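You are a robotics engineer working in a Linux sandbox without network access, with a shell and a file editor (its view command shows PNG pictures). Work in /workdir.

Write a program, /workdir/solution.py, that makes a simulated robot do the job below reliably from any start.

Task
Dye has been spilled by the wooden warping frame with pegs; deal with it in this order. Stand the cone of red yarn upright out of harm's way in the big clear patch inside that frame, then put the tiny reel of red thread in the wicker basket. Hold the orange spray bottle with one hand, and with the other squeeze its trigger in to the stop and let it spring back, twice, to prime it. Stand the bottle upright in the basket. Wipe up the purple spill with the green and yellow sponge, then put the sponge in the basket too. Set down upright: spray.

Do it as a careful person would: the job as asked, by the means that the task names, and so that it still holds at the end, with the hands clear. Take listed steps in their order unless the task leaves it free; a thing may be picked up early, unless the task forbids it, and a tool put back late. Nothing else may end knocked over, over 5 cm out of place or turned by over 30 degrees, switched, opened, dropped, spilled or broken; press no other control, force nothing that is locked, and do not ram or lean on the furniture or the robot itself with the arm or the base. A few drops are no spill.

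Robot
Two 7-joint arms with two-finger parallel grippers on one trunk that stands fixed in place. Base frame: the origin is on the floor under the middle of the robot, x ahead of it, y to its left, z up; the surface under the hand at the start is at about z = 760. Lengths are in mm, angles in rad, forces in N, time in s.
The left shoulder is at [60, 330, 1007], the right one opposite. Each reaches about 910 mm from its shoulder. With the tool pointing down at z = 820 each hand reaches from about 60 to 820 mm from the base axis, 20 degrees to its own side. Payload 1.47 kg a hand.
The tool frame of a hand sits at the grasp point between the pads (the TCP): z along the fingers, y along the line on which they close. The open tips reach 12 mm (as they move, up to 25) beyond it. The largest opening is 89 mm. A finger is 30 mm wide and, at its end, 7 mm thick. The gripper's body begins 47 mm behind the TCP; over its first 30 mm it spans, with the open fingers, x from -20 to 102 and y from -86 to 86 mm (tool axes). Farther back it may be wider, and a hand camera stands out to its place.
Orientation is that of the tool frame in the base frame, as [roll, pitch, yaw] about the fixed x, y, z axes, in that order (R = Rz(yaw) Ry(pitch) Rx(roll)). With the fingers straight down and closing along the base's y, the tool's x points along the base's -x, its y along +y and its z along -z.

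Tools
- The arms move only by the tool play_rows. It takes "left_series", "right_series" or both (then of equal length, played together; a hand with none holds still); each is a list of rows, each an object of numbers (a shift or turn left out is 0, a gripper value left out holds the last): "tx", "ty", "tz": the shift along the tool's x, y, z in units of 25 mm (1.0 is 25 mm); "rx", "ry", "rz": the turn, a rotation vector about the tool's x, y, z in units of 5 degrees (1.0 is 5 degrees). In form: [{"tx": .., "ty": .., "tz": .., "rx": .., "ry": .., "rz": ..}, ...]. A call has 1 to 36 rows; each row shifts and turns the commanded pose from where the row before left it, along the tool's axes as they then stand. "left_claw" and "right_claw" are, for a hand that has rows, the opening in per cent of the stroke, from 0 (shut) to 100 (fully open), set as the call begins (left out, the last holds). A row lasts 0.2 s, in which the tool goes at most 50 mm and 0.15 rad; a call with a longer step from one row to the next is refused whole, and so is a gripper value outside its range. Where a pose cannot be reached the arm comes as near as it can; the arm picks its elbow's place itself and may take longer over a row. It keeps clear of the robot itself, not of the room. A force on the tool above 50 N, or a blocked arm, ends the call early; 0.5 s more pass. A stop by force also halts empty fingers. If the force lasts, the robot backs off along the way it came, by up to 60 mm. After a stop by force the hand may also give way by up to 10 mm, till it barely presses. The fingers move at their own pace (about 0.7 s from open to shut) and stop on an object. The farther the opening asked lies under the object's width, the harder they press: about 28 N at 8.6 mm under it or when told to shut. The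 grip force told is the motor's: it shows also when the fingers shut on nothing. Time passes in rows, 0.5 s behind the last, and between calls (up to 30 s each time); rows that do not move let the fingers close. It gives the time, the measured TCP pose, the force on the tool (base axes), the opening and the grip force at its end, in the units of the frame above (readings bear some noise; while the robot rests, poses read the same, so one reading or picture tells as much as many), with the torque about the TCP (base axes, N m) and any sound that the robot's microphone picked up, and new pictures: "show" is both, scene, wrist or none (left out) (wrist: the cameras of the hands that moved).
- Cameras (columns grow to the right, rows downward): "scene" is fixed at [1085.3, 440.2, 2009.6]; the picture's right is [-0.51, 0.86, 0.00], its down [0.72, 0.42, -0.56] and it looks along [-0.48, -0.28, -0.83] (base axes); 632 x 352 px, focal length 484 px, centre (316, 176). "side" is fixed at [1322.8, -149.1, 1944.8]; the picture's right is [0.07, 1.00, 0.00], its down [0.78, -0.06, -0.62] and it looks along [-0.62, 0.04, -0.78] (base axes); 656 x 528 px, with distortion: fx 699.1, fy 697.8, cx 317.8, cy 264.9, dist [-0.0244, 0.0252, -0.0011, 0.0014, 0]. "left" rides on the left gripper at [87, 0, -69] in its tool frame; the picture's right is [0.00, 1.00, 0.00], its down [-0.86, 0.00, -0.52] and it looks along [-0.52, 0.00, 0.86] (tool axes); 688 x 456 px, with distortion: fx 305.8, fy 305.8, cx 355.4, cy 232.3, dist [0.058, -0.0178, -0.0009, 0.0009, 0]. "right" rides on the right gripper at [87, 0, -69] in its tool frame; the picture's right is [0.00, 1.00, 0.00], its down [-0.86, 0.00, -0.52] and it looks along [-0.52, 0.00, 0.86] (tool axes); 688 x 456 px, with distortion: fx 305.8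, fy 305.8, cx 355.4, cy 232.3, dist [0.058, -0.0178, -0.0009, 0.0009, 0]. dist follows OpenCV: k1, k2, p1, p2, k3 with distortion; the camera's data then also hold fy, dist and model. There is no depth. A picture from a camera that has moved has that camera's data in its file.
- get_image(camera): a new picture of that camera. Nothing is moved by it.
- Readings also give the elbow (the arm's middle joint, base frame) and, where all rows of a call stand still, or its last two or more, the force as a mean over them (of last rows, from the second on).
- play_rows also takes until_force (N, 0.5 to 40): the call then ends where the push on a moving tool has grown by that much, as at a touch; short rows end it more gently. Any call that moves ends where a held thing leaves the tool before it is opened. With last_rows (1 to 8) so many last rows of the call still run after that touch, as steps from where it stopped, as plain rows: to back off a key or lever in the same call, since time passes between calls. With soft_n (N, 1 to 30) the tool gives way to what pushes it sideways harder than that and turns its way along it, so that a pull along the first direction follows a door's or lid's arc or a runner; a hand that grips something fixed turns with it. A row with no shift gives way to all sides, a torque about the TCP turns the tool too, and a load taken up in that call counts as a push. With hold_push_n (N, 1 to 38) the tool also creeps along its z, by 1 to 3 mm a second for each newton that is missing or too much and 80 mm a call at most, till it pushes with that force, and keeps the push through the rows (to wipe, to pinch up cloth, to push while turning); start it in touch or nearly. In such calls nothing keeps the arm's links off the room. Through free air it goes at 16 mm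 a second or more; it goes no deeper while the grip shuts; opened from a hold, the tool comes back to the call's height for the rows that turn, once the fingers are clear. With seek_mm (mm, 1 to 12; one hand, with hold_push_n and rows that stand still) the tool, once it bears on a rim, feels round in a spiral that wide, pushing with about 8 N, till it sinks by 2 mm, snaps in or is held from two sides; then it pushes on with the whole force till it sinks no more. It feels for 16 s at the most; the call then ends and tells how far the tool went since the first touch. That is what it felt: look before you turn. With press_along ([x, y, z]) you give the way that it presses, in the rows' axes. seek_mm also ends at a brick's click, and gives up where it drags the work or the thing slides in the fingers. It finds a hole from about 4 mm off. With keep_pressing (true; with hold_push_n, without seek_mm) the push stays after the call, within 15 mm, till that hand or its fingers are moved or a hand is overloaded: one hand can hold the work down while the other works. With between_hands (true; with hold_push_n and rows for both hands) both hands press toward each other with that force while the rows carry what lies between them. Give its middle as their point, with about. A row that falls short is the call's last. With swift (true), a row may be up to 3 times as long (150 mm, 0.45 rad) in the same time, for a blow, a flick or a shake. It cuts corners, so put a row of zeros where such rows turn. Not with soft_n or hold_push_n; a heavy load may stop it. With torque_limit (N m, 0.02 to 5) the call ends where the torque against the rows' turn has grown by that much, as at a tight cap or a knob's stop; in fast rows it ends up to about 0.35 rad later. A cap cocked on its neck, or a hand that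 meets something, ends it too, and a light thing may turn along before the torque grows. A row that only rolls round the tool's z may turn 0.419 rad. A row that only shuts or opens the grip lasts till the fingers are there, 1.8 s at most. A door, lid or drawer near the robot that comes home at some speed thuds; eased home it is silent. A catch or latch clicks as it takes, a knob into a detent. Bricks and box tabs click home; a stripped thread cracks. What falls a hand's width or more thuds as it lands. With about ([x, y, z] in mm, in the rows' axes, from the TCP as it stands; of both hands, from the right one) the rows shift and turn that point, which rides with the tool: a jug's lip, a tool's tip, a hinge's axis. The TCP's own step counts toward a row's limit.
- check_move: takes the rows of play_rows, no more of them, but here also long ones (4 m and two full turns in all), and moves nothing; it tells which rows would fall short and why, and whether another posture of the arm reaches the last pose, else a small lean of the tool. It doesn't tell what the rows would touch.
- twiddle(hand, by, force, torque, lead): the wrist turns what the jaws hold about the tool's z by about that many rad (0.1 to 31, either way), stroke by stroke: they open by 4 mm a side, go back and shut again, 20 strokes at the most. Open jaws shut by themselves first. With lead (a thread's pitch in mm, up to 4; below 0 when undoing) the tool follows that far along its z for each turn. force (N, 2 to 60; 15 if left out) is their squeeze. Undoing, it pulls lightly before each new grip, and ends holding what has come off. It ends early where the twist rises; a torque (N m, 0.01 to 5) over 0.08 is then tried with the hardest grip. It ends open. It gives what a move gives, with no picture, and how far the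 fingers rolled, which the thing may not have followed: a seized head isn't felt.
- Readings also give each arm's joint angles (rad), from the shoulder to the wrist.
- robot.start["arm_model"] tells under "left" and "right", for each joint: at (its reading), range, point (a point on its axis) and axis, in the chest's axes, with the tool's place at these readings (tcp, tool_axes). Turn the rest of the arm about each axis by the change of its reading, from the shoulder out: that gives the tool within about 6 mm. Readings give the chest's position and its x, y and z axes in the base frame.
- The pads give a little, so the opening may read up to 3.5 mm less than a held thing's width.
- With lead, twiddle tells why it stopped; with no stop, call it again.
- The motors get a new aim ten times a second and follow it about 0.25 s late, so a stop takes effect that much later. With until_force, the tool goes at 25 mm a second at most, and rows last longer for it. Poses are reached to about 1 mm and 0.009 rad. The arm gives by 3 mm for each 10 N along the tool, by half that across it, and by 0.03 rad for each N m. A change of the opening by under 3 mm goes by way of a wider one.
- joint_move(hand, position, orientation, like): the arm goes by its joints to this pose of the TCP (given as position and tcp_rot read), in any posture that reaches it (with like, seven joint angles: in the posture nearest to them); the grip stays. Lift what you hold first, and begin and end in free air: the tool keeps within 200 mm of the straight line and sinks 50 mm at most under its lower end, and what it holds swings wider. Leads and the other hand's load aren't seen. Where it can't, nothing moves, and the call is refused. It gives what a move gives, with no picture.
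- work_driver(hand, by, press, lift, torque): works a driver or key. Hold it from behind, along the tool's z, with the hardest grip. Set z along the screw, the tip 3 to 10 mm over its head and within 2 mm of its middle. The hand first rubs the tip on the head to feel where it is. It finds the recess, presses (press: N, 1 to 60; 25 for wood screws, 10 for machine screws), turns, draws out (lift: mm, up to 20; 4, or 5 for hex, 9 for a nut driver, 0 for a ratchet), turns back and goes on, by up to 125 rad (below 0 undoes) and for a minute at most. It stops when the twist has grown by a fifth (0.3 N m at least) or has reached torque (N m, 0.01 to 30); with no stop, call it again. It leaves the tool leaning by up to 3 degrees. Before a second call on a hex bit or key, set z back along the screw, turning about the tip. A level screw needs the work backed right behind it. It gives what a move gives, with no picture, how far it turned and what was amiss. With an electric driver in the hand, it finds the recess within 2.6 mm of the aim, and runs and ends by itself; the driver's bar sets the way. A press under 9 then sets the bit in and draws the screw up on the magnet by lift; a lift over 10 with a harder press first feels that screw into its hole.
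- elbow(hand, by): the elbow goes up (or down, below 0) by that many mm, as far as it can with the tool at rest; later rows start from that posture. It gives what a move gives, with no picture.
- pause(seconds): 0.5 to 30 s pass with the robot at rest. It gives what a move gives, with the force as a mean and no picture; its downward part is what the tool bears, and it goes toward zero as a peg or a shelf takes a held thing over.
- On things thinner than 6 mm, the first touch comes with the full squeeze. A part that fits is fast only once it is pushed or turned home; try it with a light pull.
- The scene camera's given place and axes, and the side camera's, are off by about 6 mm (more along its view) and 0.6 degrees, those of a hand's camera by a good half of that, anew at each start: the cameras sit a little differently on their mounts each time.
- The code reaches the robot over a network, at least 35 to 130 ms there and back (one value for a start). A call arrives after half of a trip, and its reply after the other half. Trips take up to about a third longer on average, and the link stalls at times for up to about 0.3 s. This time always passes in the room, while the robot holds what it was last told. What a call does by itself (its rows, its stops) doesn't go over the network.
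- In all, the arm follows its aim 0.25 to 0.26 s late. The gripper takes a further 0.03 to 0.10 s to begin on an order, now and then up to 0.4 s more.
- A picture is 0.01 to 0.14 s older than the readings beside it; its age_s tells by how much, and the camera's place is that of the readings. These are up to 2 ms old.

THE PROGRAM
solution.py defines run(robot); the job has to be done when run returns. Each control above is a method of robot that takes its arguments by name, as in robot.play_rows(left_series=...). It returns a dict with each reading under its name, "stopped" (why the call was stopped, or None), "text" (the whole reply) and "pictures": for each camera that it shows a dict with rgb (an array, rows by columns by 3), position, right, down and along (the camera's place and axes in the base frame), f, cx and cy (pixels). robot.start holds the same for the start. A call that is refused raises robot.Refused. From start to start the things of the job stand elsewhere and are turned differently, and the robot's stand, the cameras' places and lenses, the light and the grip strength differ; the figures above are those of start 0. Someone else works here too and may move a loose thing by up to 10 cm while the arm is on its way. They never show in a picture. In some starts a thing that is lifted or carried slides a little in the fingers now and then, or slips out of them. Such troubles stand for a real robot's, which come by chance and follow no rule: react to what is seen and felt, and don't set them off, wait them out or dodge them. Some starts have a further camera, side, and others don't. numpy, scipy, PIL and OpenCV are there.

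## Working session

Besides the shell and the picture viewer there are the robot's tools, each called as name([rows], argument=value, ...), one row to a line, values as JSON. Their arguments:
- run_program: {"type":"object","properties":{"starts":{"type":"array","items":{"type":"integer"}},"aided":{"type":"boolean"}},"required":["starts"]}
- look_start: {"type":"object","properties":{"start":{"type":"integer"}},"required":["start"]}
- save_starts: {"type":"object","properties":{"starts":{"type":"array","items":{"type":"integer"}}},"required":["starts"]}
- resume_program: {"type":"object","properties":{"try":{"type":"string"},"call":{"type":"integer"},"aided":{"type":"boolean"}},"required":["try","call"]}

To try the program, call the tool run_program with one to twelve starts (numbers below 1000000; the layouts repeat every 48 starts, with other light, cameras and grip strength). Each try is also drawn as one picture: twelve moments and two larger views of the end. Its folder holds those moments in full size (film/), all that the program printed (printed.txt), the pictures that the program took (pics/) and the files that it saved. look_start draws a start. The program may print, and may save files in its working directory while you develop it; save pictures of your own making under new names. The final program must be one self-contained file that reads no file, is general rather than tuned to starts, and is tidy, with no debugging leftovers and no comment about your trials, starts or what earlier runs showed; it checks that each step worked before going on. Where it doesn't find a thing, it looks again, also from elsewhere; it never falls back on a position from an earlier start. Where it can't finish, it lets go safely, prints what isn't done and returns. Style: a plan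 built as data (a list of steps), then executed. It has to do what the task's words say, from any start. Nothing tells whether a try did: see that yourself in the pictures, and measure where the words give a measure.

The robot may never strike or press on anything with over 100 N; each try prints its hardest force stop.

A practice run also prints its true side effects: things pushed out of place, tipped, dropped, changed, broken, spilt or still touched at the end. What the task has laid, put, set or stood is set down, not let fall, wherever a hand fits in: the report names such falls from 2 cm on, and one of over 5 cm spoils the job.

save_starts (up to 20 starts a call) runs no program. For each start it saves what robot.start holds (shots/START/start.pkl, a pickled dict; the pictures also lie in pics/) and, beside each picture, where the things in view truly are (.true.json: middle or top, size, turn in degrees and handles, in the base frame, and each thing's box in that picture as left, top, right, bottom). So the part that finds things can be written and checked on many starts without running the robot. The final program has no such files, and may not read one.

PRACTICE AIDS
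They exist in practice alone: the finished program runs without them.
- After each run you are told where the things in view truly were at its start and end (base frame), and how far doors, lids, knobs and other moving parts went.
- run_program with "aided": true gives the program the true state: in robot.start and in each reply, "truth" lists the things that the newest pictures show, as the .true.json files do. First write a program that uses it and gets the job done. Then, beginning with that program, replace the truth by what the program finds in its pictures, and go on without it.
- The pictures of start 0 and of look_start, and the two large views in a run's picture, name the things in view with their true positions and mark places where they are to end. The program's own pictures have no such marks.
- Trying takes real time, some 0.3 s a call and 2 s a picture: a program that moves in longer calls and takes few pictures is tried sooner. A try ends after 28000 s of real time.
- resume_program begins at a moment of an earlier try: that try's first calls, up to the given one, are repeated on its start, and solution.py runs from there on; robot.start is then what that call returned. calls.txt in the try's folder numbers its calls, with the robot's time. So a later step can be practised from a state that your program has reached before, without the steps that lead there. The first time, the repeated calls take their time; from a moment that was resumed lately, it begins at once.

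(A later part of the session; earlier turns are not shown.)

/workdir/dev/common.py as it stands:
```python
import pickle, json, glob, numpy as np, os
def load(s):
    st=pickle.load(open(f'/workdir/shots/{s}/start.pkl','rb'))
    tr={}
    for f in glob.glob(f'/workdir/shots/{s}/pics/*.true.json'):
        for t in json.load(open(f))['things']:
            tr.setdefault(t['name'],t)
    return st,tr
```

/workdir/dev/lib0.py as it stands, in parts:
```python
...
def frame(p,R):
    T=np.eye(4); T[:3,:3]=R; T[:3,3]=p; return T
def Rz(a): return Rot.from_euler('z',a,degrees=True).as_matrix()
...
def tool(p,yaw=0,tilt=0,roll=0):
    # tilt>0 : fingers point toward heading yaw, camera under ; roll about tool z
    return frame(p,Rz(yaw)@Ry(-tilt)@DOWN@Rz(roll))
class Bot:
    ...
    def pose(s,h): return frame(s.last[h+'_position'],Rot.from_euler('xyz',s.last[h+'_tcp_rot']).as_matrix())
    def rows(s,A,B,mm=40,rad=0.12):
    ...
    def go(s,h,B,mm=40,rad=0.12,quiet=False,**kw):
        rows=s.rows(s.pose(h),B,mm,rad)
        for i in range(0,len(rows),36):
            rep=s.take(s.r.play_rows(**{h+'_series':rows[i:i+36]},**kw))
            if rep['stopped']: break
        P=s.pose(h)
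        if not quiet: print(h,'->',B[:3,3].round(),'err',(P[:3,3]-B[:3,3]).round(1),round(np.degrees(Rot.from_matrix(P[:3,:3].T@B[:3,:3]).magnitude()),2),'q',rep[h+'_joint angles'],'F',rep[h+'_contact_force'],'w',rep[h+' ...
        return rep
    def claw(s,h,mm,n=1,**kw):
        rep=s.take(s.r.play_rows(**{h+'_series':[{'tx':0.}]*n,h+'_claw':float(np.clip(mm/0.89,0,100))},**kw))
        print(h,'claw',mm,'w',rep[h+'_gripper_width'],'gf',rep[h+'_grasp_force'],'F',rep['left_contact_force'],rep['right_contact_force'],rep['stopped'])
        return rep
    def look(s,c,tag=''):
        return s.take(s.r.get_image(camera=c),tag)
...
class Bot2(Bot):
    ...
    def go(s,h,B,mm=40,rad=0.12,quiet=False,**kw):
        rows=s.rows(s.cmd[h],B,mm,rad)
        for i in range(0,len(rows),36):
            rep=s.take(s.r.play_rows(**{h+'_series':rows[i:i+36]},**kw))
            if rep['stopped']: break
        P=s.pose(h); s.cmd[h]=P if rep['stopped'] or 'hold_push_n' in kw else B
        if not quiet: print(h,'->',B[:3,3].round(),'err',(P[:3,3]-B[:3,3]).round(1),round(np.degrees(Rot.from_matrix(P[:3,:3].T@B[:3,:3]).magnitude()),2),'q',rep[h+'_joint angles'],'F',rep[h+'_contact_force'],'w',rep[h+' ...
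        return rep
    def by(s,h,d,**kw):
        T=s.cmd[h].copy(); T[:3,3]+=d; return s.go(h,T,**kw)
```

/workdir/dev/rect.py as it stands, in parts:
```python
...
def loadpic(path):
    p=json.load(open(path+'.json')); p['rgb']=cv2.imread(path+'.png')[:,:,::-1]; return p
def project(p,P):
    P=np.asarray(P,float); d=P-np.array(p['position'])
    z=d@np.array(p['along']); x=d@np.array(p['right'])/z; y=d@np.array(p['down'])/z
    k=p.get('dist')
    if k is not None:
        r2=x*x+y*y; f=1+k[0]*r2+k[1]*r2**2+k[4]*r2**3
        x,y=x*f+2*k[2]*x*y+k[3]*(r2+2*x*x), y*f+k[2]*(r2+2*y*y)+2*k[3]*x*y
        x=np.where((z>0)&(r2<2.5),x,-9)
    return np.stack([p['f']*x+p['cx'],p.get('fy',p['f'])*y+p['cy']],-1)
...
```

View /workdir/dev/s1.png

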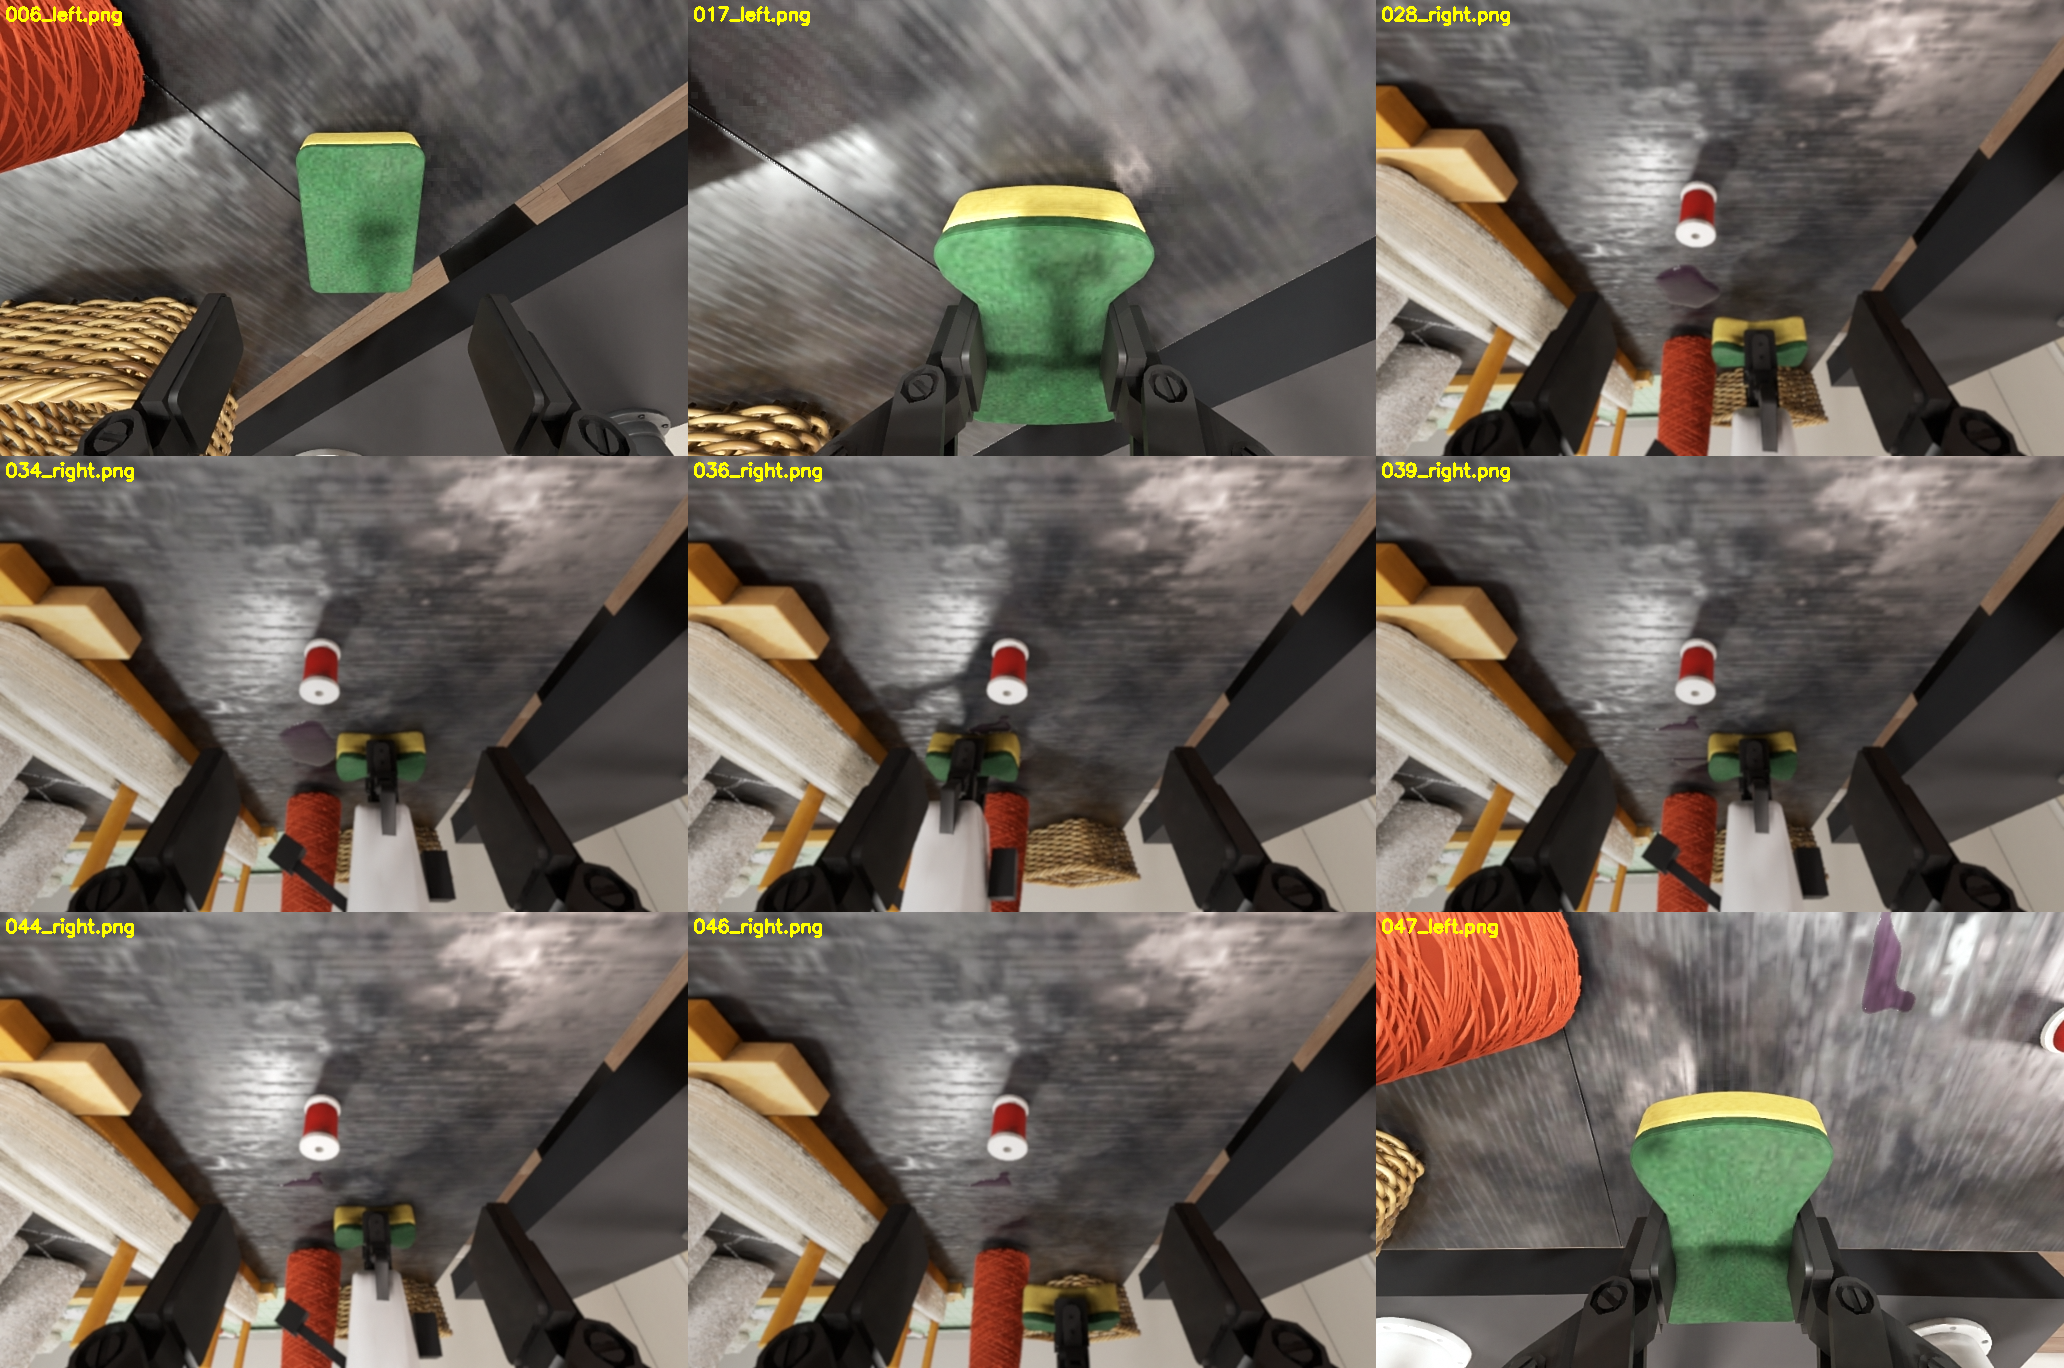

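```bash
cd /workdir/dev; cat > e5.py <<'E'
def run(robot):
    b=Bot2(robot)
    def tr(n): t=b.truth[n]; print('   ',n,t['centre'],t['yaw'],t['tilt'])
    if b.truth['stain remover spray']['tilt']<10:
        b.claw('left',1)
        c=np.array(b.truth['wicker basket']['centre']); yaw=b.truth['wicker basket']['yaw']+90
        R=Rz(yaw)
        b.go('left',tool([c[0],c[1],1000],yaw))
        b.go('left',tool([c[0],c[1],820],yaw))
        b.by('left',[0,0,-40],mm=2,until_force=3)
        for z,s in ((803,1),(803,-1),(850,1),(850,-1)):
            c=np.array(b.truth['wicker basket']['centre'])
            b.go('left',tool([c[0],c[1],z],yaw),quiet=True)
            d=48 if z>830 else 40
            p=c+R@[0,s*0,0]
            # sideways along the closing axis only when high, else along tool x
            ax=R@np.array([s,0,0.])
            b.go('left',tool([*(c+ax*(68 if z>830 else 62))[:2],z],yaw),mm=4,quiet=True); b.look('scene')
            c2=np.array(b.truth['wicker basket']['centre']); print(z,s,'tcp-centre',(b.pose('left')[:3,3]-c2)@ax,'moved',(c2-c)@ax,b.last['left_contact_force']); tr('wicker basket')
        b.by('left',[0,0,200])
        return
    t=b.truth['stain remover spray']; g=b.truth['stain remover spray trigger']
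    ya=-np.array(g['axis']); c=np.array(t['centre']); pv=np.array(g['pivot'])-c
    # pivot in bottle axes (27,0,90.5) from box centre
    ya/=np.linalg.norm(ya); pv-=ya*(pv@ya); e1=pv/np.linalg.norm(pv); e2=np.cross(ya,e1)
    best=None
    for s in (1,-1):
        a=np.arctan2(27,90.5)*s; za=e1*np.cos(a)+e2*np.sin(a); xa=(pv-90.5*za)/27
        h=np.array(g['handles'][0])-c; err=np.linalg.norm(h-38*xa-63*za)
        if best is None or err<best[0]: best=(err,xa,za)
    _,xa,za=best; print(best); ya=np.cross(za,xa)
    B=frame(c-9.5*xa-112.5*za,np.c_[xa,ya,za]); print(B.round(2))
    n=ya*np.sign(ya[2])
    zt=-(n*np.cos(np.radians(20))+za*np.sin(np.radians(20))); xt=za-zt*(za@zt); xt/=np.linalg.norm(xt)
    G=frame(B[:3,3]+68*za,np.c_[xt,np.cross(zt,xt),zt])
    b.go('right',tool([400,-480,1130],0,0))
    b.go('left',tool([300,-100,1080],50,0))
    up=G.copy(); up[:3,3]-=90*zt; hi=up.copy(); hi[2,3]=1050
    print(robot.check_move(left_series=b.rows(b.cmd['left'],hi,2000,3)+b.rows(hi,G,2000,3))['text'])
    b.go('left',hi); b.go('left',up); b.look('left'); b.go('left',G,until_force=6); b.look('left'); b.claw('left',0); b.look('left'); tr('stain remover spray')
    b.by('left',[0,0,80],mm=15); b.look('left'); tr('stain remover spray')
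    hold=np.linalg.inv(B)@G
    T=b.cmd['left'].copy(); T[:3,3]=[330,-120,880]; b.go('left',T)
    h=np.degrees(np.arctan2(za[1],za[0])); print('head heading',h)
    k=np.cross(za,[0,0,1.]); Rup=Rot.from_rotvec(k/np.linalg.norm(k)*np.arccos(za[2])).as_matrix()
    U=frame([340,-110,790],Rz(30)@Rup@B[:3,:3])
    print(robot.check_move(left_series=b.rows(b.cmd['left'],U@hold,2000,3))['text'])
    b.go('left',U@hold); b.look('scene'); b.look('left'); tr('stain remover spray')
    b.by('left',[0,0,-40],mm=3,until_force=4); b.claw('left',89); b.by('left',-90*b.cmd['left'][:3,2]); b.look('left'); b.look('scene'); tr('stain remover spray')
E
cat lib0.py e5.py > ../solution.py
```

```text
(no output)
```

run_program(starts=[0,5], aided=true)

```text
start 0: the program ran to its end; ended at 30 s after 17 calls; force stops 0; side effects: sponge was laid on the spill, not wiped over it; picture: runs/008_start0/film.png
truly, at the start (base frame, mm): small yarn cone middle [491.0, 50.0, 847.0], turned -134.0 degrees; space inside the warping board top [750.0, 70.0, 760.0], turned -90.0 degrees; thread spool middle [454.0, -265.0, 781.0], turned 68.0 degrees; wicker basket middle [361.0, 256.0, 805.0], turned -43.0 degrees; stain remover spray middle [323.0, -446.0, 872.0], turned 180.0 degrees; stain remover spray trigger middle [354.0, -446.0, 940.0], turned to -0.0 degrees (shut 0.0, open 20.0); basket top [361.0, 256.0, 768.0], turned -43.0 degrees; sponge middle [329.0, 7.0, 776.0]; taut yarn hank middle [626.0, -50.0, 813.0], turned -90.0 degrees; yarn snippet middle [738.0, 55.0, 761.0]; yarn end middle [762.0, 82.0, 769.0]; yarn end middle [756.0, 57.0, 770.0]
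truly, at the end (base frame, mm): small yarn cone middle [491.0, 50.0, 847.0], turned -134.0 degrees; space inside the warping board top [750.0, 70.0, 760.0], turned -90.0 degrees; thread spool middle [454.0, -265.0, 781.0], turned 68.0 degrees; wicker basket middle [361.0, 255.0, 805.0], turned -43.0 degrees; stain remover spray middle [323.0, -446.0, 872.0], turned 180.0 degrees; stain remover spray trigger middle [354.0, -446.0, 940.0], turned to -0.0 degrees (shut 0.0, open 20.0); basket top [361.0, 255.0, 768.0], turned -43.0 degrees; sponge middle [329.0, 7.0, 776.0]; taut yarn hank middle [626.0, -50.0, 813.0], turned -90.0 degrees
truly, parts that move: stain remover spray trigger turns from 0 (shut) to 20 (open) degrees: -0 at the start, -0 to -0 on the way, -0 at the end
left claw 1 w 0.0 gf 20.3 F [0.1, -0.2, -0.6] [0.8, -0.1, 0.0] None
left -> [ 361.  256. 1000.] err [-0.6 -0.4  0. ] 0.3 q [1.199, -0.824, -0.719, 2.438, -0.515, 1.41, -1.567] F [-0.3, 0.5, -0.7] w 0.0 stop None []
left -> [361. 256. 820.] err [-1.   0.5 -1.1] 0.15 q [1.302, -0.55, -1.154, 2.751, -0.74, 0.787, -1.538] F [-0.1, 0.9, -0.3] w 0.0 stop None []
left -> [361. 256. 780.] err [ 0.  -0.7 12.4] 0.13 q [1.396, -0.435, -1.281, 2.77, -0.74, 0.639, -1.548] F [0.3, -0.2, 0.8] w 0.0 stop stopped in row 16 (left hand): the force on the tool changed by as much as was asked; the commanded pose now lies on the row's line, as far along as the tool got ['stopped in row 16 (left hand)']
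803 1 tcp-centre 59.73723215192413 moved 2.826704123363338 [0.3, -0.7, -0.1]
    wicker basket [363.0, 258.0, 805.0] -43.0 0
803 -1 tcp-centre 58.53745302439942 moved 3.5580578249825088 [-0.1, -0.1, 0.1]
    wicker basket [361.0, 255.0, 805.0] -43.0 0
850 1 tcp-centre 68.01768054815102 moved 0.0 [0.9, 0.1, -1.2]
    wicker basket [361.0, 255.0, 805.0] -43.0 0
850 -1 tcp-centre 67.69059032841372 moved 0.0 [-0.1, 0.1, -0.6]
    wicker basket [361.0, 255.0, 805.0] -43.0 0
left -> [ 315.  205. 1050.] err [ 2.  -0.8 -0.1] 0.34 q [1.306, -0.85, -0.562, 2.365, -0.414, 1.541, -1.4] F [0.7, 0.0, -0.8] w 0.0 stop None []

start 5: the program ran to its end; ended at 29 s after 22 calls; force stops 0; side effects: sponge was laid on the spill, not wiped over it; picture: runs/008_start5/film.png
truly, at the start (base frame, mm): small yarn cone middle [464.0, 99.0, 847.0], turned 164.0 degrees; space inside the warping board top [700.0, 120.0, 760.0], turned -90.0 degrees; thread spool middle [446.0, -178.0, 781.0], turned -61.0 degrees; wicker basket middle [350.0, 308.0, 805.0], turned 165.0 degrees; stain remover spray middle [259.0, -203.0, 782.0], turned -38.0 degrees; stain remover spray trigger middle [194.0, -238.0, 775.0], turned to -0.0 degrees (shut 0.0, open 20.0); basket top [350.0, 308.0, 768.0], turned 165.0 degrees; sponge middle [288.0, 58.0, 776.0]; taut yarn hank middle [576.0, 0.0, 813.0], turned -90.0 degrees
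truly, at the end (base frame, mm): small yarn cone middle [464.0, 99.0, 847.0], turned 164.0 degrees; space inside the warping board top [700.0, 120.0, 760.0], turned -90.0 degrees; thread spool middle [446.0, -178.0, 781.0], turned -61.0 degrees; wicker basket middle [350.0, 308.0, 805.0], turned 165.0 degrees; stain remover spray middle [323.0, -251.0, 783.0], turned -17.0 degrees; stain remover spray trigger middle [274.0, -306.0, 778.0], turned to -0.0 degrees (shut 0.0, open 20.0); basket top [350.0, 308.0, 768.0], turned 165.0 degrees; sponge middle [288.0, 58.0, 776.0]; taut yarn hank middle [576.0, 0.0, 813.0], turned -90.0 degrees; yarn snippet middle [688.0, 105.0, 761.0]; yarn end middle [706.0, 107.0, 770.0]; yarn end middle [712.0, 132.0, 769.0]; yarn cone middle [786.0, -121.0, 847.0], turned -90.0 degrees; yarn end middle [774.0, 87.0, 769.0]
truly, parts that move: stain remover spray trigger turns from 0 (shut) to 20 (open) degrees: -0 at the start, -0 to -0 on the way, -0 at the end
(np.float64(1.557606077340297), array([-0.80861326,  0.59445788, -0.03496617]), array([-0.59864041, -0.79620232, -0.08770135]))
[[-8.1000e-01  8.0000e-02 -6.0000e-01  3.3403e+02]
 [ 5.9000e-01  5.0000e-02 -8.0000e-01 -1.1907e+02]
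 [-3.0000e-02 -1.0000e+00 -9.0000e-02  7.9220e+02]
 [ 0.0000e+00  0.0000e+00  0.0000e+00  1.0000e+00]]
right -> [ 400. -480. 1130.] err [-1.8 -0.3  1.4] 0.21 q [1.065, -0.808, -0.883, 1.861, -0.609, 1.815, -2.944] F [0.3, 0.3, 0.4] w 88.7 stop None []
left -> [ 300. -100. 1080.] err [ 1.  -1.9 -0.9] 0.27 q [0.702, 0.065, 0.377, 1.648, -0.026, 1.44, -1.187] F [0.5, 1.0, 0.4] w 88.7 stop None []
every row is in reach
left -> [ 268. -202. 1050.] err [-1.9 -0.5 -0.7] 0.23 q [1.14, 0.635, 0.403, 0.962, -0.564, 1.876, -0.791] F [-0.3, -0.7, 0.0] w 88.7 stop None []
left -> [ 268. -202.  868.] err [-1.2  1.  -0.3] 0.31 q [1.054, 0.675, 0.398, 1.422, -0.583, 1.426, -0.613] F [-0.1, -0.5, 0.2] w 88.7 stop None []
left -> [ 293. -173.  786.] err [ 0.7  1.4 -0. ] 0.27 q [0.99, 0.717, 0.361, 1.597, -0.642, 1.213, -0.571] F [0.4, -0.3, 0.3] w 88.7 stop None []
left claw 0 w 79.6 gf 26.2 F [0.8, -0.1, 0.7] [0.2, 0.9, -0.7] None
    stain remover spray [259.0, -203.0, 782.0] -37.0 95
left -> [ 293. -173.  866.] err [-0.7  0.1  1. ] 0.18 q [0.979, 0.597, 0.396, 1.552, -0.583, 1.356, -0.646] F [0.4, -0.3, -3.9] w 79.6 stop None []
    stain remover spray [265.0, -196.0, 833.0] -37.0 125
left -> [ 330. -120.  880.] err [ 0.   0.2 -0.2] 0.22 q [0.862, 0.449, 0.387, 1.74, -0.572, 1.274, -0.723] F [-0.7, -0.5, -5.2] w 79.6 stop None []
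head heading -126.93839740850265
every row is in reach
left -> [ 340. -110.  858.] err [-0.5  0.1 -1.1] 0.07 q [-0.148, 0.419, 0.897, 2.386, 1.909, 0.716, -2.805] F [-0.1, -0.4, -4.7] w 79.6 stop None []
    stain remover spray [328.0, -140.0, 894.0] -6.0 31
left -> [ 340. -110.  818.] err [ 0.9  0.3 12. ] 0.08 q [-0.105, 0.517, 0.841, 2.358, 1.922, 0.7, -2.892] F [1.1, 1.0, -3.9] w 79.6 stop stopped in row 11 (left hand): the force on the tool changed by as much as was asked; the commanded pose now lies on the row's line, as far along as the tool got ['stopped in row 11 (left hand)']
left claw 89 w 88.8 gf 0.1 F [0.8, 0.4, 0.2] [0.6, 1.1, 1.0] None
left -> [348. -25. 861.] err [ 0.4 -2.6 -1.4] 0.0 q [-0.326, 0.239, 0.834, 2.546, 1.737, 0.929, -2.726] F [-0.8, -0.1, 0.3] w 88.8 stop None []
    stain remover spray [323.0, -251.0, 783.0] -17.0 95
```

```bash
mkdir -p /workdir/src; cd /workdir/src; cat > a_head.py <<'E'
"""Deal with a dye spill beside a warping frame, with two arms.

The job is the list PLAN at the end of this file. Things are found by fitting their shapes to the
colours in the scene and hand pictures. Grips and paths are chosen by their clearance to those
shapes. Every step is repeated until the pictures and readings show that it has worked.

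Lengths are in mm and angles in degrees. A pose is a 4 x 4 matrix in the base frame.
"""
from dataclasses import dataclass
from functools import lru_cache
from itertools import product

import cv2
import numpy as np
from scipy.spatial import ConvexHull
from scipy.spatial.transform import Rotation

TABLE = 760.0
X, Y, Z = np.eye(3)
SIDES = {"left": 1, "right": -1}


# ---------------------------------------------------------------------------------------- geometry

def pose(position=(0, 0, 0), axes=np.eye(3)):
    matrix = np.eye(4)
    matrix[:3, :3], matrix[:3, 3] = axes, position
    return matrix


def turn(axis, degrees):
    """The rotation matrix about a unit axis."""
    return cv2.Rodrigues(np.radians(degrees) * np.asarray(axis, float))[0]


def shifted(at, by):
    return pose(at[:3, 3] + by, at[:3, :3])


def placed(at, points):
    return points @ at[:3, :3].T + at[:3, 3]


def inverse(at):
    return pose(-at[:3, :3].T @ at[:3, 3], at[:3, :3].T)


def unit(vector):
    return np.asarray(vector, float) / max(np.linalg.norm(vector), 1e-9)


def distance(a, b):
    return float(np.linalg.norm(a[:3, 3] - b[:3, 3]))


def angle(a, b):
    """The angle between the orientations of two poses."""
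    return float(np.degrees(np.arccos(np.clip((np.sum(a[:3, :3] * b[:3, :3]) - 1) / 2, -1, 1))))


def slant(direction):
    """The angle between a unit direction and straight up."""
    return float(np.degrees(np.arccos(np.clip(direction[2], -1, 1))))


def wrapped(degrees):
    return (degrees + 180) % 360 - 180


def tool_pose(position, heading, tilt):
    """A hand with its camera toward `heading` and its fingers tilted toward there as well."""
    return pose(position, turn(Z, heading) @ turn(Y, -tilt) @ np.diag([1.0, -1.0, -1.0]))


E
cat > b_shapes.py <<'E'
# ------------------------------------------------------------------------------------------ shapes

def ring(z, radius, depth=None, at=(0, 0), count=16):
    around = np.linspace(0, 2 * np.pi, count, endpoint=False)
    return np.c_[at[0] + radius * np.cos(around), at[1] + (depth or radius) * np.sin(around),
                 np.full(count, z)]


def box(xs, ys, zs):
    return np.array(list(product(xs, ys, zs)), float)


def slab(outline, half_width):
    """An outline of (x, z) points, widened along y."""
    return np.array([(x, y, z) for x, z in outline for y in (-half_width, half_width)], float)


def rounded(z, half_x, half_y, radius):
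    """The twelve points round a rectangle with rounded corners."""
    around = np.radians([90 * corner + step for corner in range(4) for step in (0, 45, 90)])
    signs = np.repeat([(1, 1), (-1, 1), (-1, -1), (1, -1)], 3, axis=0)
    flat = signs * (half_x - radius, half_y - radius) + radius * np.c_[np.cos(around), np.sin(around)]
    return np.c_[flat, np.full(12, z)]


class Part:
    """A convex piece of one colour."""

    def __init__(self, colour, *points):
        self.colour = colour
        self.corners = np.vstack(points)
        self.middle = (self.corners.min(0) + self.corners.max(0)) / 2
        self.half = (self.corners.max(0) - self.corners.min(0)) / 2
        self.hull = ConvexHull(self.corners)
        self.planes = np.unique(self.hull.equations.round(3), axis=0)

    def surface(self, spacing):
        """Points spread over the faces, about `spacing` apart, the corners among them."""
        points = [self.corners]
        for a, b, c in self.corners[self.hull.simplices]:
            steps = int(2 * max(map(np.linalg.norm, (a - b, b - c, c - a))) / spacing) + 1
            u, v = np.nonzero(np.add.outer(np.arange(steps + 1), np.arange(steps + 1)) <= steps)
            points.append(a + np.outer(u, b - a) / steps + np.outer(v, c - a) / steps)
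        points = np.vstack(points)
        return points[np.unique(np.round(points / spacing), axis=0, return_index=True)[1]]


@dataclass(frozen=True)
class Grip:
    """Where the pads can take a thing, in its own frame."""
    point: tuple
    across: tuple         # the line on which the fingers close
    width: float          # the opening that is read while it is held
    opening: float        # the opening to come and go with
    squeeze: float = 0.0  # the opening to ask for
    cost: float = 0.0


class Shape:
    """A kind of thing. Its frame has its origin under its middle, with z up when it stands."""

    def __init__(self, name, parts, key, rests=(np.eye(3),), period=360, grips=()):
        self.name, self.parts, self.key, self.period, self.grips = name, parts, key, period, grips
        self.corners = np.vstack([part.corners for part in parts])
        self.middle = (self.corners.min(0) + self.corners.max(0)) / 2
        self.radius = np.linalg.norm(self.corners - self.middle, axis=1).max()
        self.rests = rests

    def resting(self, xy, heading, rest=np.eye(3), floor=TABLE):
        """Its pose when it rests on a floor with its middle over `xy`."""
        axes = turn(Z, heading) @ rest
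        return pose([*(xy[:2] - (axes @ self.middle)[:2]), floor - (self.corners @ axes[2]).min()], axes)

    def centre(self, at):
        return placed(at, self.middle)

    def bottom(self, at):
        return placed(at, self.corners)[:, 2].min()


def round_grips(height, width, opening, cost=0.0):
    return [Grip((0, 0, height), tuple(turn(Z, heading) @ Y), width, opening, cost=cost)
            for heading in range(0, 180, 15)]


def basket_parts():
    rings = [rounded(0, 77, 77, 20), rounded(8, 72, 72, 15), rounded(89, 80, 80, 17), rounded(85, 93, 93, 28)]
    spans = [(3 * corner + a, 3 * corner + b) for corner in range(4) for a, b in ((0, 2), (2, 3))]
    walls = [Part("wicker", *[r[np.arange(a, b + 1) % 12] for r in rings]) for a, b in spans]
    return walls + [Part("wicker", rings[0], rounded(BASKET_FLOOR, 77, 77, 20))]


def frame_parts():
    """Seen from the middle of the rail that bears the hank, with x into the frame."""
    parts = [Part("wood", box((x - 20, x + 20), (-290, 290), (0, 26))) for x in (0, FRAME_DEPTH)]
    parts.append(Part("hank", box((-23, 23), (-270, 270), (30, 76))))
    pegs = [(0, y, 76, 141) for y in (-250, -120, 0, 120, 250)]
    for y in (-250, 250):
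        parts.append(Part("wood", box((-45, FRAME_DEPTH + 45), (y - 20, y + 20), (26, 50))))
        pegs += [(x, y, 50, 160) for x in (77, 162, 247, 332)]
    return parts + [Part("wood", ring(low, 8, at=(x, y), count=6), ring(high, 8, at=(x, y), count=6))
                    for x, y, low, high in pegs]


BASKET_FLOOR = 8.0
FRAME_DEPTH = 448.0
FRAME_INSIDE = ((23, FRAME_DEPTH - 20), (-230, 230))

CONE = Shape("cone of red yarn",
             [Part("red", ring(0, 41), ring(169, 29.5)), Part("core", ring(169, 16), ring(174, 16))],
             key="red", rests=(np.eye(3), turn(Y, 93.9)),
             grips=round_grips(145, 66, 89))
REEL = Shape("reel of red thread",
             [Part("white", ring(0, 14), ring(4, 14)), Part("crimson", ring(4, 12.5), ring(39, 12.5)),
              Part("white", ring(39, 14), ring(43, 14))],
             key="crimson", rests=(np.eye(3), turn(Y, 90)), period=180,
             grips=round_grips(21.5, 27, 64))
BOTTLE = Shape("spray bottle",
               [Part("label", ring(0, 38, 23), ring(8, 40, 25), ring(66, 40, 26)),
                Part("orange", ring(66, 40, 26), ring(84, 39, 25), ring(105, 29.5, 20.5), ring(136, 13.5)),
                Part("orange", ring(136, 13.5), ring(161, 13.3)),
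                Part("amber", ring(161, 16), ring(181, 16)),
                Part("amber", ring(181, 10), ring(194, 10)),
                Part("white", slab([(-34, 200), (-30, 218), (-22, 222), (45, 225), (45, 202), (10, 194),
                                    (-18, 193)], 12)),
                Part("white", slab([(-40, 184), (-34, 200), (-18, 193), (-34, 181)], 11)),
                Part("amber", box((45, 59), (-8, 8), (206, 222))),
                Part("amber", slab([(33, 200), (42, 200), (47, 174), (39, 174)], 7)),
                Part("amber", slab([(39, 174), (47, 174), (44, 155), (39, 155)], 7))],
               key="orange", rests=(np.eye(3), turn(X, 95), turn(X, -95)),
               grips=[Grip((0, 0, 208), tuple(Y), 24, 70), Grip((0, 0, 144), tuple(X), 30, 47, cost=20)])
SPONGE = Shape("sponge",
               [Part("yellow", rounded(0, 45, 30, 6), rounded(22, 45, 30, 6)),
                Part("green", rounded(22, 45, 30, 6), rounded(32, 45, 30, 6))],
               key="green", rests=(np.eye(3), turn(X, 180), turn(X, 90), turn(X, -90)), period=180,
               grips=[Grip((x, 0, 16), tuple(Y), 41, 84, squeeze=38, cost=abs(x) / 4) for x in (-10, 0, 10)])
BASKET = Shape("wicker basket", basket_parts(), key="wicker", period=90)
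FRAME = Shape("warping frame", frame_parts(), key="wood")

E
cat > c_vision.py <<'E'
# ------------------------------------------------------------------------------------------ vision

# The hue (degrees) and saturation spans of each colour, after white balance.
COLOURS = {
    "red": ((6.5, 17), (0.5, 1.1)),
    "crimson": ((-16, 6.5), (0.42, 1.1)),
    "orange": ((18, 31), (0.66, 1.1)),
    "amber": ((22, 47), (0.55, 1.1)),
    "wicker": ((27.5, 44), (0.25, 0.78)),
    "wood": ((27, 46), (0.4, 1.1)),
    "yellow": ((42, 65), (0.33, 1.1)),
    "green": ((112, 158), (0.26, 0.8)),
    "purple": ((-88, -28), (0.2, 1.1)),
}
PALE = ("white", "hank")
MIXED = {"label": "orange", "core": "red"}  # partly of that colour, partly white or black


def within(values, span, soft):
    return np.clip(np.minimum(values - span[0], span[1] - values) / soft + 0.5, 0, 1)


class View:
    """A picture, straightened and white-balanced, with the camera that took it."""

    def __init__(self, picture, near, shift=(0, 0)):
        self.near = near
        self.origin = np.array(picture["position"], float)
        self.axes = np.array([picture["right"], picture["down"], picture["along"]], float)
        self.focal = np.array([picture["f"], picture.get("fy", picture["f"])], float)
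        self.centre = np.array([picture["cx"], picture["cy"]], float)
        rgb = picture["rgb"].astype(np.float32)
        self.size = np.array(rgb.shape[1::-1])
        self.open = np.ones(rgb.shape[:2], np.float32)
        if picture.get("dist") is not None:
            lens = np.array([[self.focal[0], 0, self.centre[0]], [0, self.focal[1], self.centre[1]], Z])
            rgb, self.open = (cv2.undistort(a, lens, np.array(picture["dist"], float)) for a in (rgb, self.open))
        self.centre += shift
        rgb = cv2.GaussianBlur(rgb, (0, 0), 0.9 if near else 0.6) + 2
        logs = np.log(rgb[::4, ::4].reshape(-1, 3))
        tints = logs - logs.mean(1, keepdims=True)
        grey = (np.abs(tints).max(1) < 0.2) & (logs.mean(1) > np.log(35)) & (logs.max(1) < np.log(250))
        if grey.sum() > 200:
            rgb /= np.exp(np.median(tints[grey], axis=0))
        hue, self.saturation, self.value = cv2.split(cv2.cvtColor(rgb / 255, cv2.COLOR_RGB2HSV))
        self.hue = (hue + 90) % 360 - 90
        self.maps = {}

    def project(self, points):
        """Pixels and depths of points."""
        seen = (points - self.origin) @ self.axes.T
        return self.centre + self.focal * seen[..., :2] / np.maximum(seen[..., 2:], 1.0), seen[..., 2]

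    def on_level(self, pixels, height):
        """Where the rays through pixels meet a level plane."""
        flat = (np.atleast_2d(pixels) - self.centre) / self.focal
        rays = np.c_[flat, np.ones(len(flat))] @ self.axes
        return self.origin + rays * ((height - self.origin[2]) / np.minimum(rays[:, 2:], -0.02))

    def sample(self, image, points):
        """An image's values at a grid of points in the room; nought where they are out of sight."""
        pixels, depth = self.project(points)
        pixels[depth < 20] = -10
        return cv2.remap(image, pixels.astype(np.float32), None, cv2.INTER_LINEAR)

    def outlines(self, parts, at):
        """The parts that lie in front of the camera with their outlines, the farthest first."""
        eye = placed(inverse(at), self.origin)
        found = []
        for part in sorted(parts, key=lambda p: -np.sum(np.maximum(np.abs(eye - p.middle) - p.half, 0) ** 2)):
            pixels, depth = self.project(placed(at, part.corners))
            if depth.min() > 8:
                found.append((part, cv2.convexHull(pixels.astype(np.float32))[:, 0]))
        return found

    def covered(self, parts, at, margin):
        """A mask of the pixels within `margin` of some parts."""
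        mask = np.zeros(self.open.shape, np.uint8)
        for _, outline in self.outlines(parts, at):
            cv2.fillConvexPoly(mask, outline.round().astype(np.int32), 1)
        return cv2.dilate(mask, np.ones((2 * margin + 1,) * 2, np.uint8)) > 0

    def hide(self, mask):
        """From now on these pixels tell nothing."""
        self.open[mask] = 0
        self.maps.clear()

    def match(self, colour):
        """How well each pixel has a colour, from 0 to 1."""
        if colour not in self.maps:
            if colour in PALE:
                score = within(self.saturation, (-1, 0.2), 0.08) * within(self.value, (0.56, 9), 0.2)
            else:
                hues, saturations = COLOURS[MIXED.get(colour, colour)]
                score = (within(self.hue, hues, 3) * within(self.saturation, saturations, 0.12)
                         * within(self.value, (0.09, 9), 0.05))
            self.maps[colour] = score * self.open
        return self.maps[colour]

    def evidence(self, colour):
        """How much each pixel speaks for or against a part of this colour lying there."""
        if (colour,) not in self.maps:
            match = self.match(colour)
            other_thing = np.maximum(within(self.saturation, (0.3, 9), 0.1), self.match("white"))
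            against = np.maximum(self.open - match, 0) * (1 - 0.6 * other_thing)
            if colour in MIXED:
                against *= (1 - self.match("white")) * (colour != "core")
            self.maps[(colour,)] = (0.5 if colour in PALE else 1.0) * (match - against)
        return self.maps[(colour,)]

    def patches(self, shape, at):
        """For each colour of a thing: the window that it covers, and its mask in that window."""
        outlines = self.outlines(shape.parts, at)
        if not outlines:
            return []
        pixels = np.vstack([outline for _, outline in outlines])
        low = np.clip(pixels.min(0), 0, self.size).astype(int)
        high = np.clip(pixels.max(0) + 2, 0, self.size).astype(int)
        if (high - low < 2).any():
            return []
        colours = sorted({part.colour for part, _ in outlines})
        labels = np.zeros((high - low)[::-1], np.uint8)
        for part, outline in outlines:
            cv2.fillConvexPoly(labels, ((outline - low) * 16).astype(np.int32),
                               colours.index(part.colour) + 1, shift=4)
        window = np.s_[low[1]:high[1], low[0]:high[0]]
        return [(colour, window, labels == index + 1) for index, colour in enumerate(colours)]

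    def score(self, shape, at):
        return sum(float(self.evidence(colour)[window][mask].sum())
                   for colour, window, mask in self.patches(shape, at))

    def agreement(self, shape, at):
        """The share of a thing's coloured pixels that look right, and the share of it in sight."""
        right = total = 0.0
        for colour, window, mask in self.patches(shape, at):
            if colour in COLOURS:
                right += float(self.match(colour)[window][mask].sum())
                total += float(self.open[window][mask].sum())
        pixels, depth = self.project(placed(at, shape.corners))
        inside = (depth > 8) & (pixels >= 0).all(1) & (pixels < self.size - 1).all(1)
        columns, rows = pixels[inside].astype(int).T
        return right / max(total, 12.0), float(self.open[rows, columns].sum()) / len(pixels)

    def blobs(self, colour, least):
        """The middles of the largest patches of a colour."""
        _, _, stats, middles = cv2.connectedComponentsWithStats((self.match(colour) > 0.5).astype(np.uint8))
        order = np.argsort(-stats[1:, cv2.CC_STAT_AREA])[:8] + 1
        return [middles[index] for index in order if stats[index, cv2.CC_STAT_AREA] >= least]


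def climb(score, count, step, finest):
    """Maximise a function of `count` offsets by a pattern search; give the offsets and the score."""
    best = np.zeros(count)
    top = score(best)
    while step >= finest:
        start = best
        for direction in np.eye(count):
            for trial in (best + step * direction, best - step * direction):
                value = score(trial)
                if value > top:
                    best, top = trial, value
                    break
        if best is start:
            step /= 2
            continue
        while (value := score(2 * best - start)) > top:
            start, best, top = best, 2 * best - start, value
    return best, top


def fit(shape, at, views, shifts=(X, Y), turns=(Z,), pivot=None, step=8.0, finest=0.5):
    """Move a thing along and about the given axes to where it fits the views best."""
    pivot = shape.centre(at) if pivot is None else pivot
    shifts, turns = np.reshape(shifts, (-1, 3)), np.reshape(turns, (-1, 3))

    def moved(offsets):
        axes = cv2.Rodrigues(offsets[len(shifts):] @ turns / min(shape.radius, 200))[0]
        return pose(pivot - axes @ pivot + offsets[:len(shifts)] @ shifts, axes) @ at

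    offsets, top = climb(lambda o: sum(view.score(shape, moved(o)) for view in views),
                         len(shifts) + len(turns), step, finest)
    return moved(offsets), top


def quality(shape, at, views):
    """How well a thing at this pose agrees with the view that shows it best, from 0 to 1."""
    return max((right * min(1.0, shown / 0.5) for right, shown in (v.agreement(shape, at) for v in views)),
               default=0.0)


def best_fit(shape, guesses, views, keep=5, **freedom):
    """Fit the most promising guesses roughly and the best of them finely."""
    guesses = sorted(guesses, key=lambda at: -sum(view.score(shape, at) for view in views))[:keep]
    rough = max((fit(shape, at, views, step=16, finest=4, **freedom) for at in guesses), key=lambda f: f[1])
    return fit(shape, rough[0], views, step=4, **freedom)


E
cd ../dev; cat > build.sh <<'E'
#!/bin/bash
cd /workdir/src; cat [a-y]_*.py > /workdir/dev/sol.py
E
chmod +x build.sh; ./build.sh; cat > ov.py <<'E'
from common import *
from sol import *
def overlay(view,rgb,items,scale=1):
    im=rgb[:,:,::-1].copy()
    im=cv2.resize(im,None,fx=scale,fy=scale,interpolation=cv2.INTER_CUBIC)
    for shape,at in items:
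        for part,o in view.outlines(shape.parts if hasattr(shape,'parts') else shape,at):
            cv2.polylines(im,[(((o+.5)*scale-.5)*16).astype(np.int32)],True,(255,255,0),1,cv2.LINE_AA,4)
    return im
def straight(p):
    if p.get('dist') is None: return p['rgb']
    K=np.array([[p['f'],0,p['cx']],[0,p.get('fy',p['f']),p['cy']],[0,0,1]])
    return cv2.undistort(np.ascontiguousarray(p['rgb']),K,np.array(p['dist'],float))
def true_poses(tr):
    out={}
    def c(n): return np.array(tr[n]['centre'],float)
    def up(shape,n,add=0):
        if n in tr and tr[n]['tilt']<3:
            ax=turn(Z,tr[n]['yaw']+add); out[shape]=pose(c(n)-ax@shape.middle,ax)
    up(CONE,'small yarn cone'); up(REEL,'thread spool'); up(BASKET,'wicker basket'); up(BOTTLE,'stain remover spray',180)
    if 'sponge' in tr:
        k=np.array(tr['sponge']['corners'])[:,:2]; e=[k[1]-k[0],k[2]-k[1]]; e=max(e,key=np.linalg.norm)
        ax=turn(Z,np.degrees(np.arctan2(e[1],e[0]))); out[SPONGE]=pose(c('sponge')-ax@SPONGE.middle,ax)
    if 'space inside the warping board' in tr: out[FRAME]=pose(np.array(tr['space inside the warping board']['top'])-[124,120,0])
    return out
E
python3 - <<'E'
from ov import *
from rect import loadpic
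st,tr=load(0); tp=true_poses(tr)
ims=[]
for f in ['004_start0/pics/014_left','004_start0/pics/027_right','005_start0/pics/017_left','005_start0/pics/006_left','004_start0/pics/029_right','004_start0/pics/009_left']:
    p=loadpic('../runs/'+f); v=View(p,True)
    ims.append(overlay(v,straight(p),tp.items(),1.4))
cv2.imwrite('r.png',np.vstack([np.hstack(ims[i:i+2]) for i in (0,2,4)]))
E
```

```text
(no output)
```

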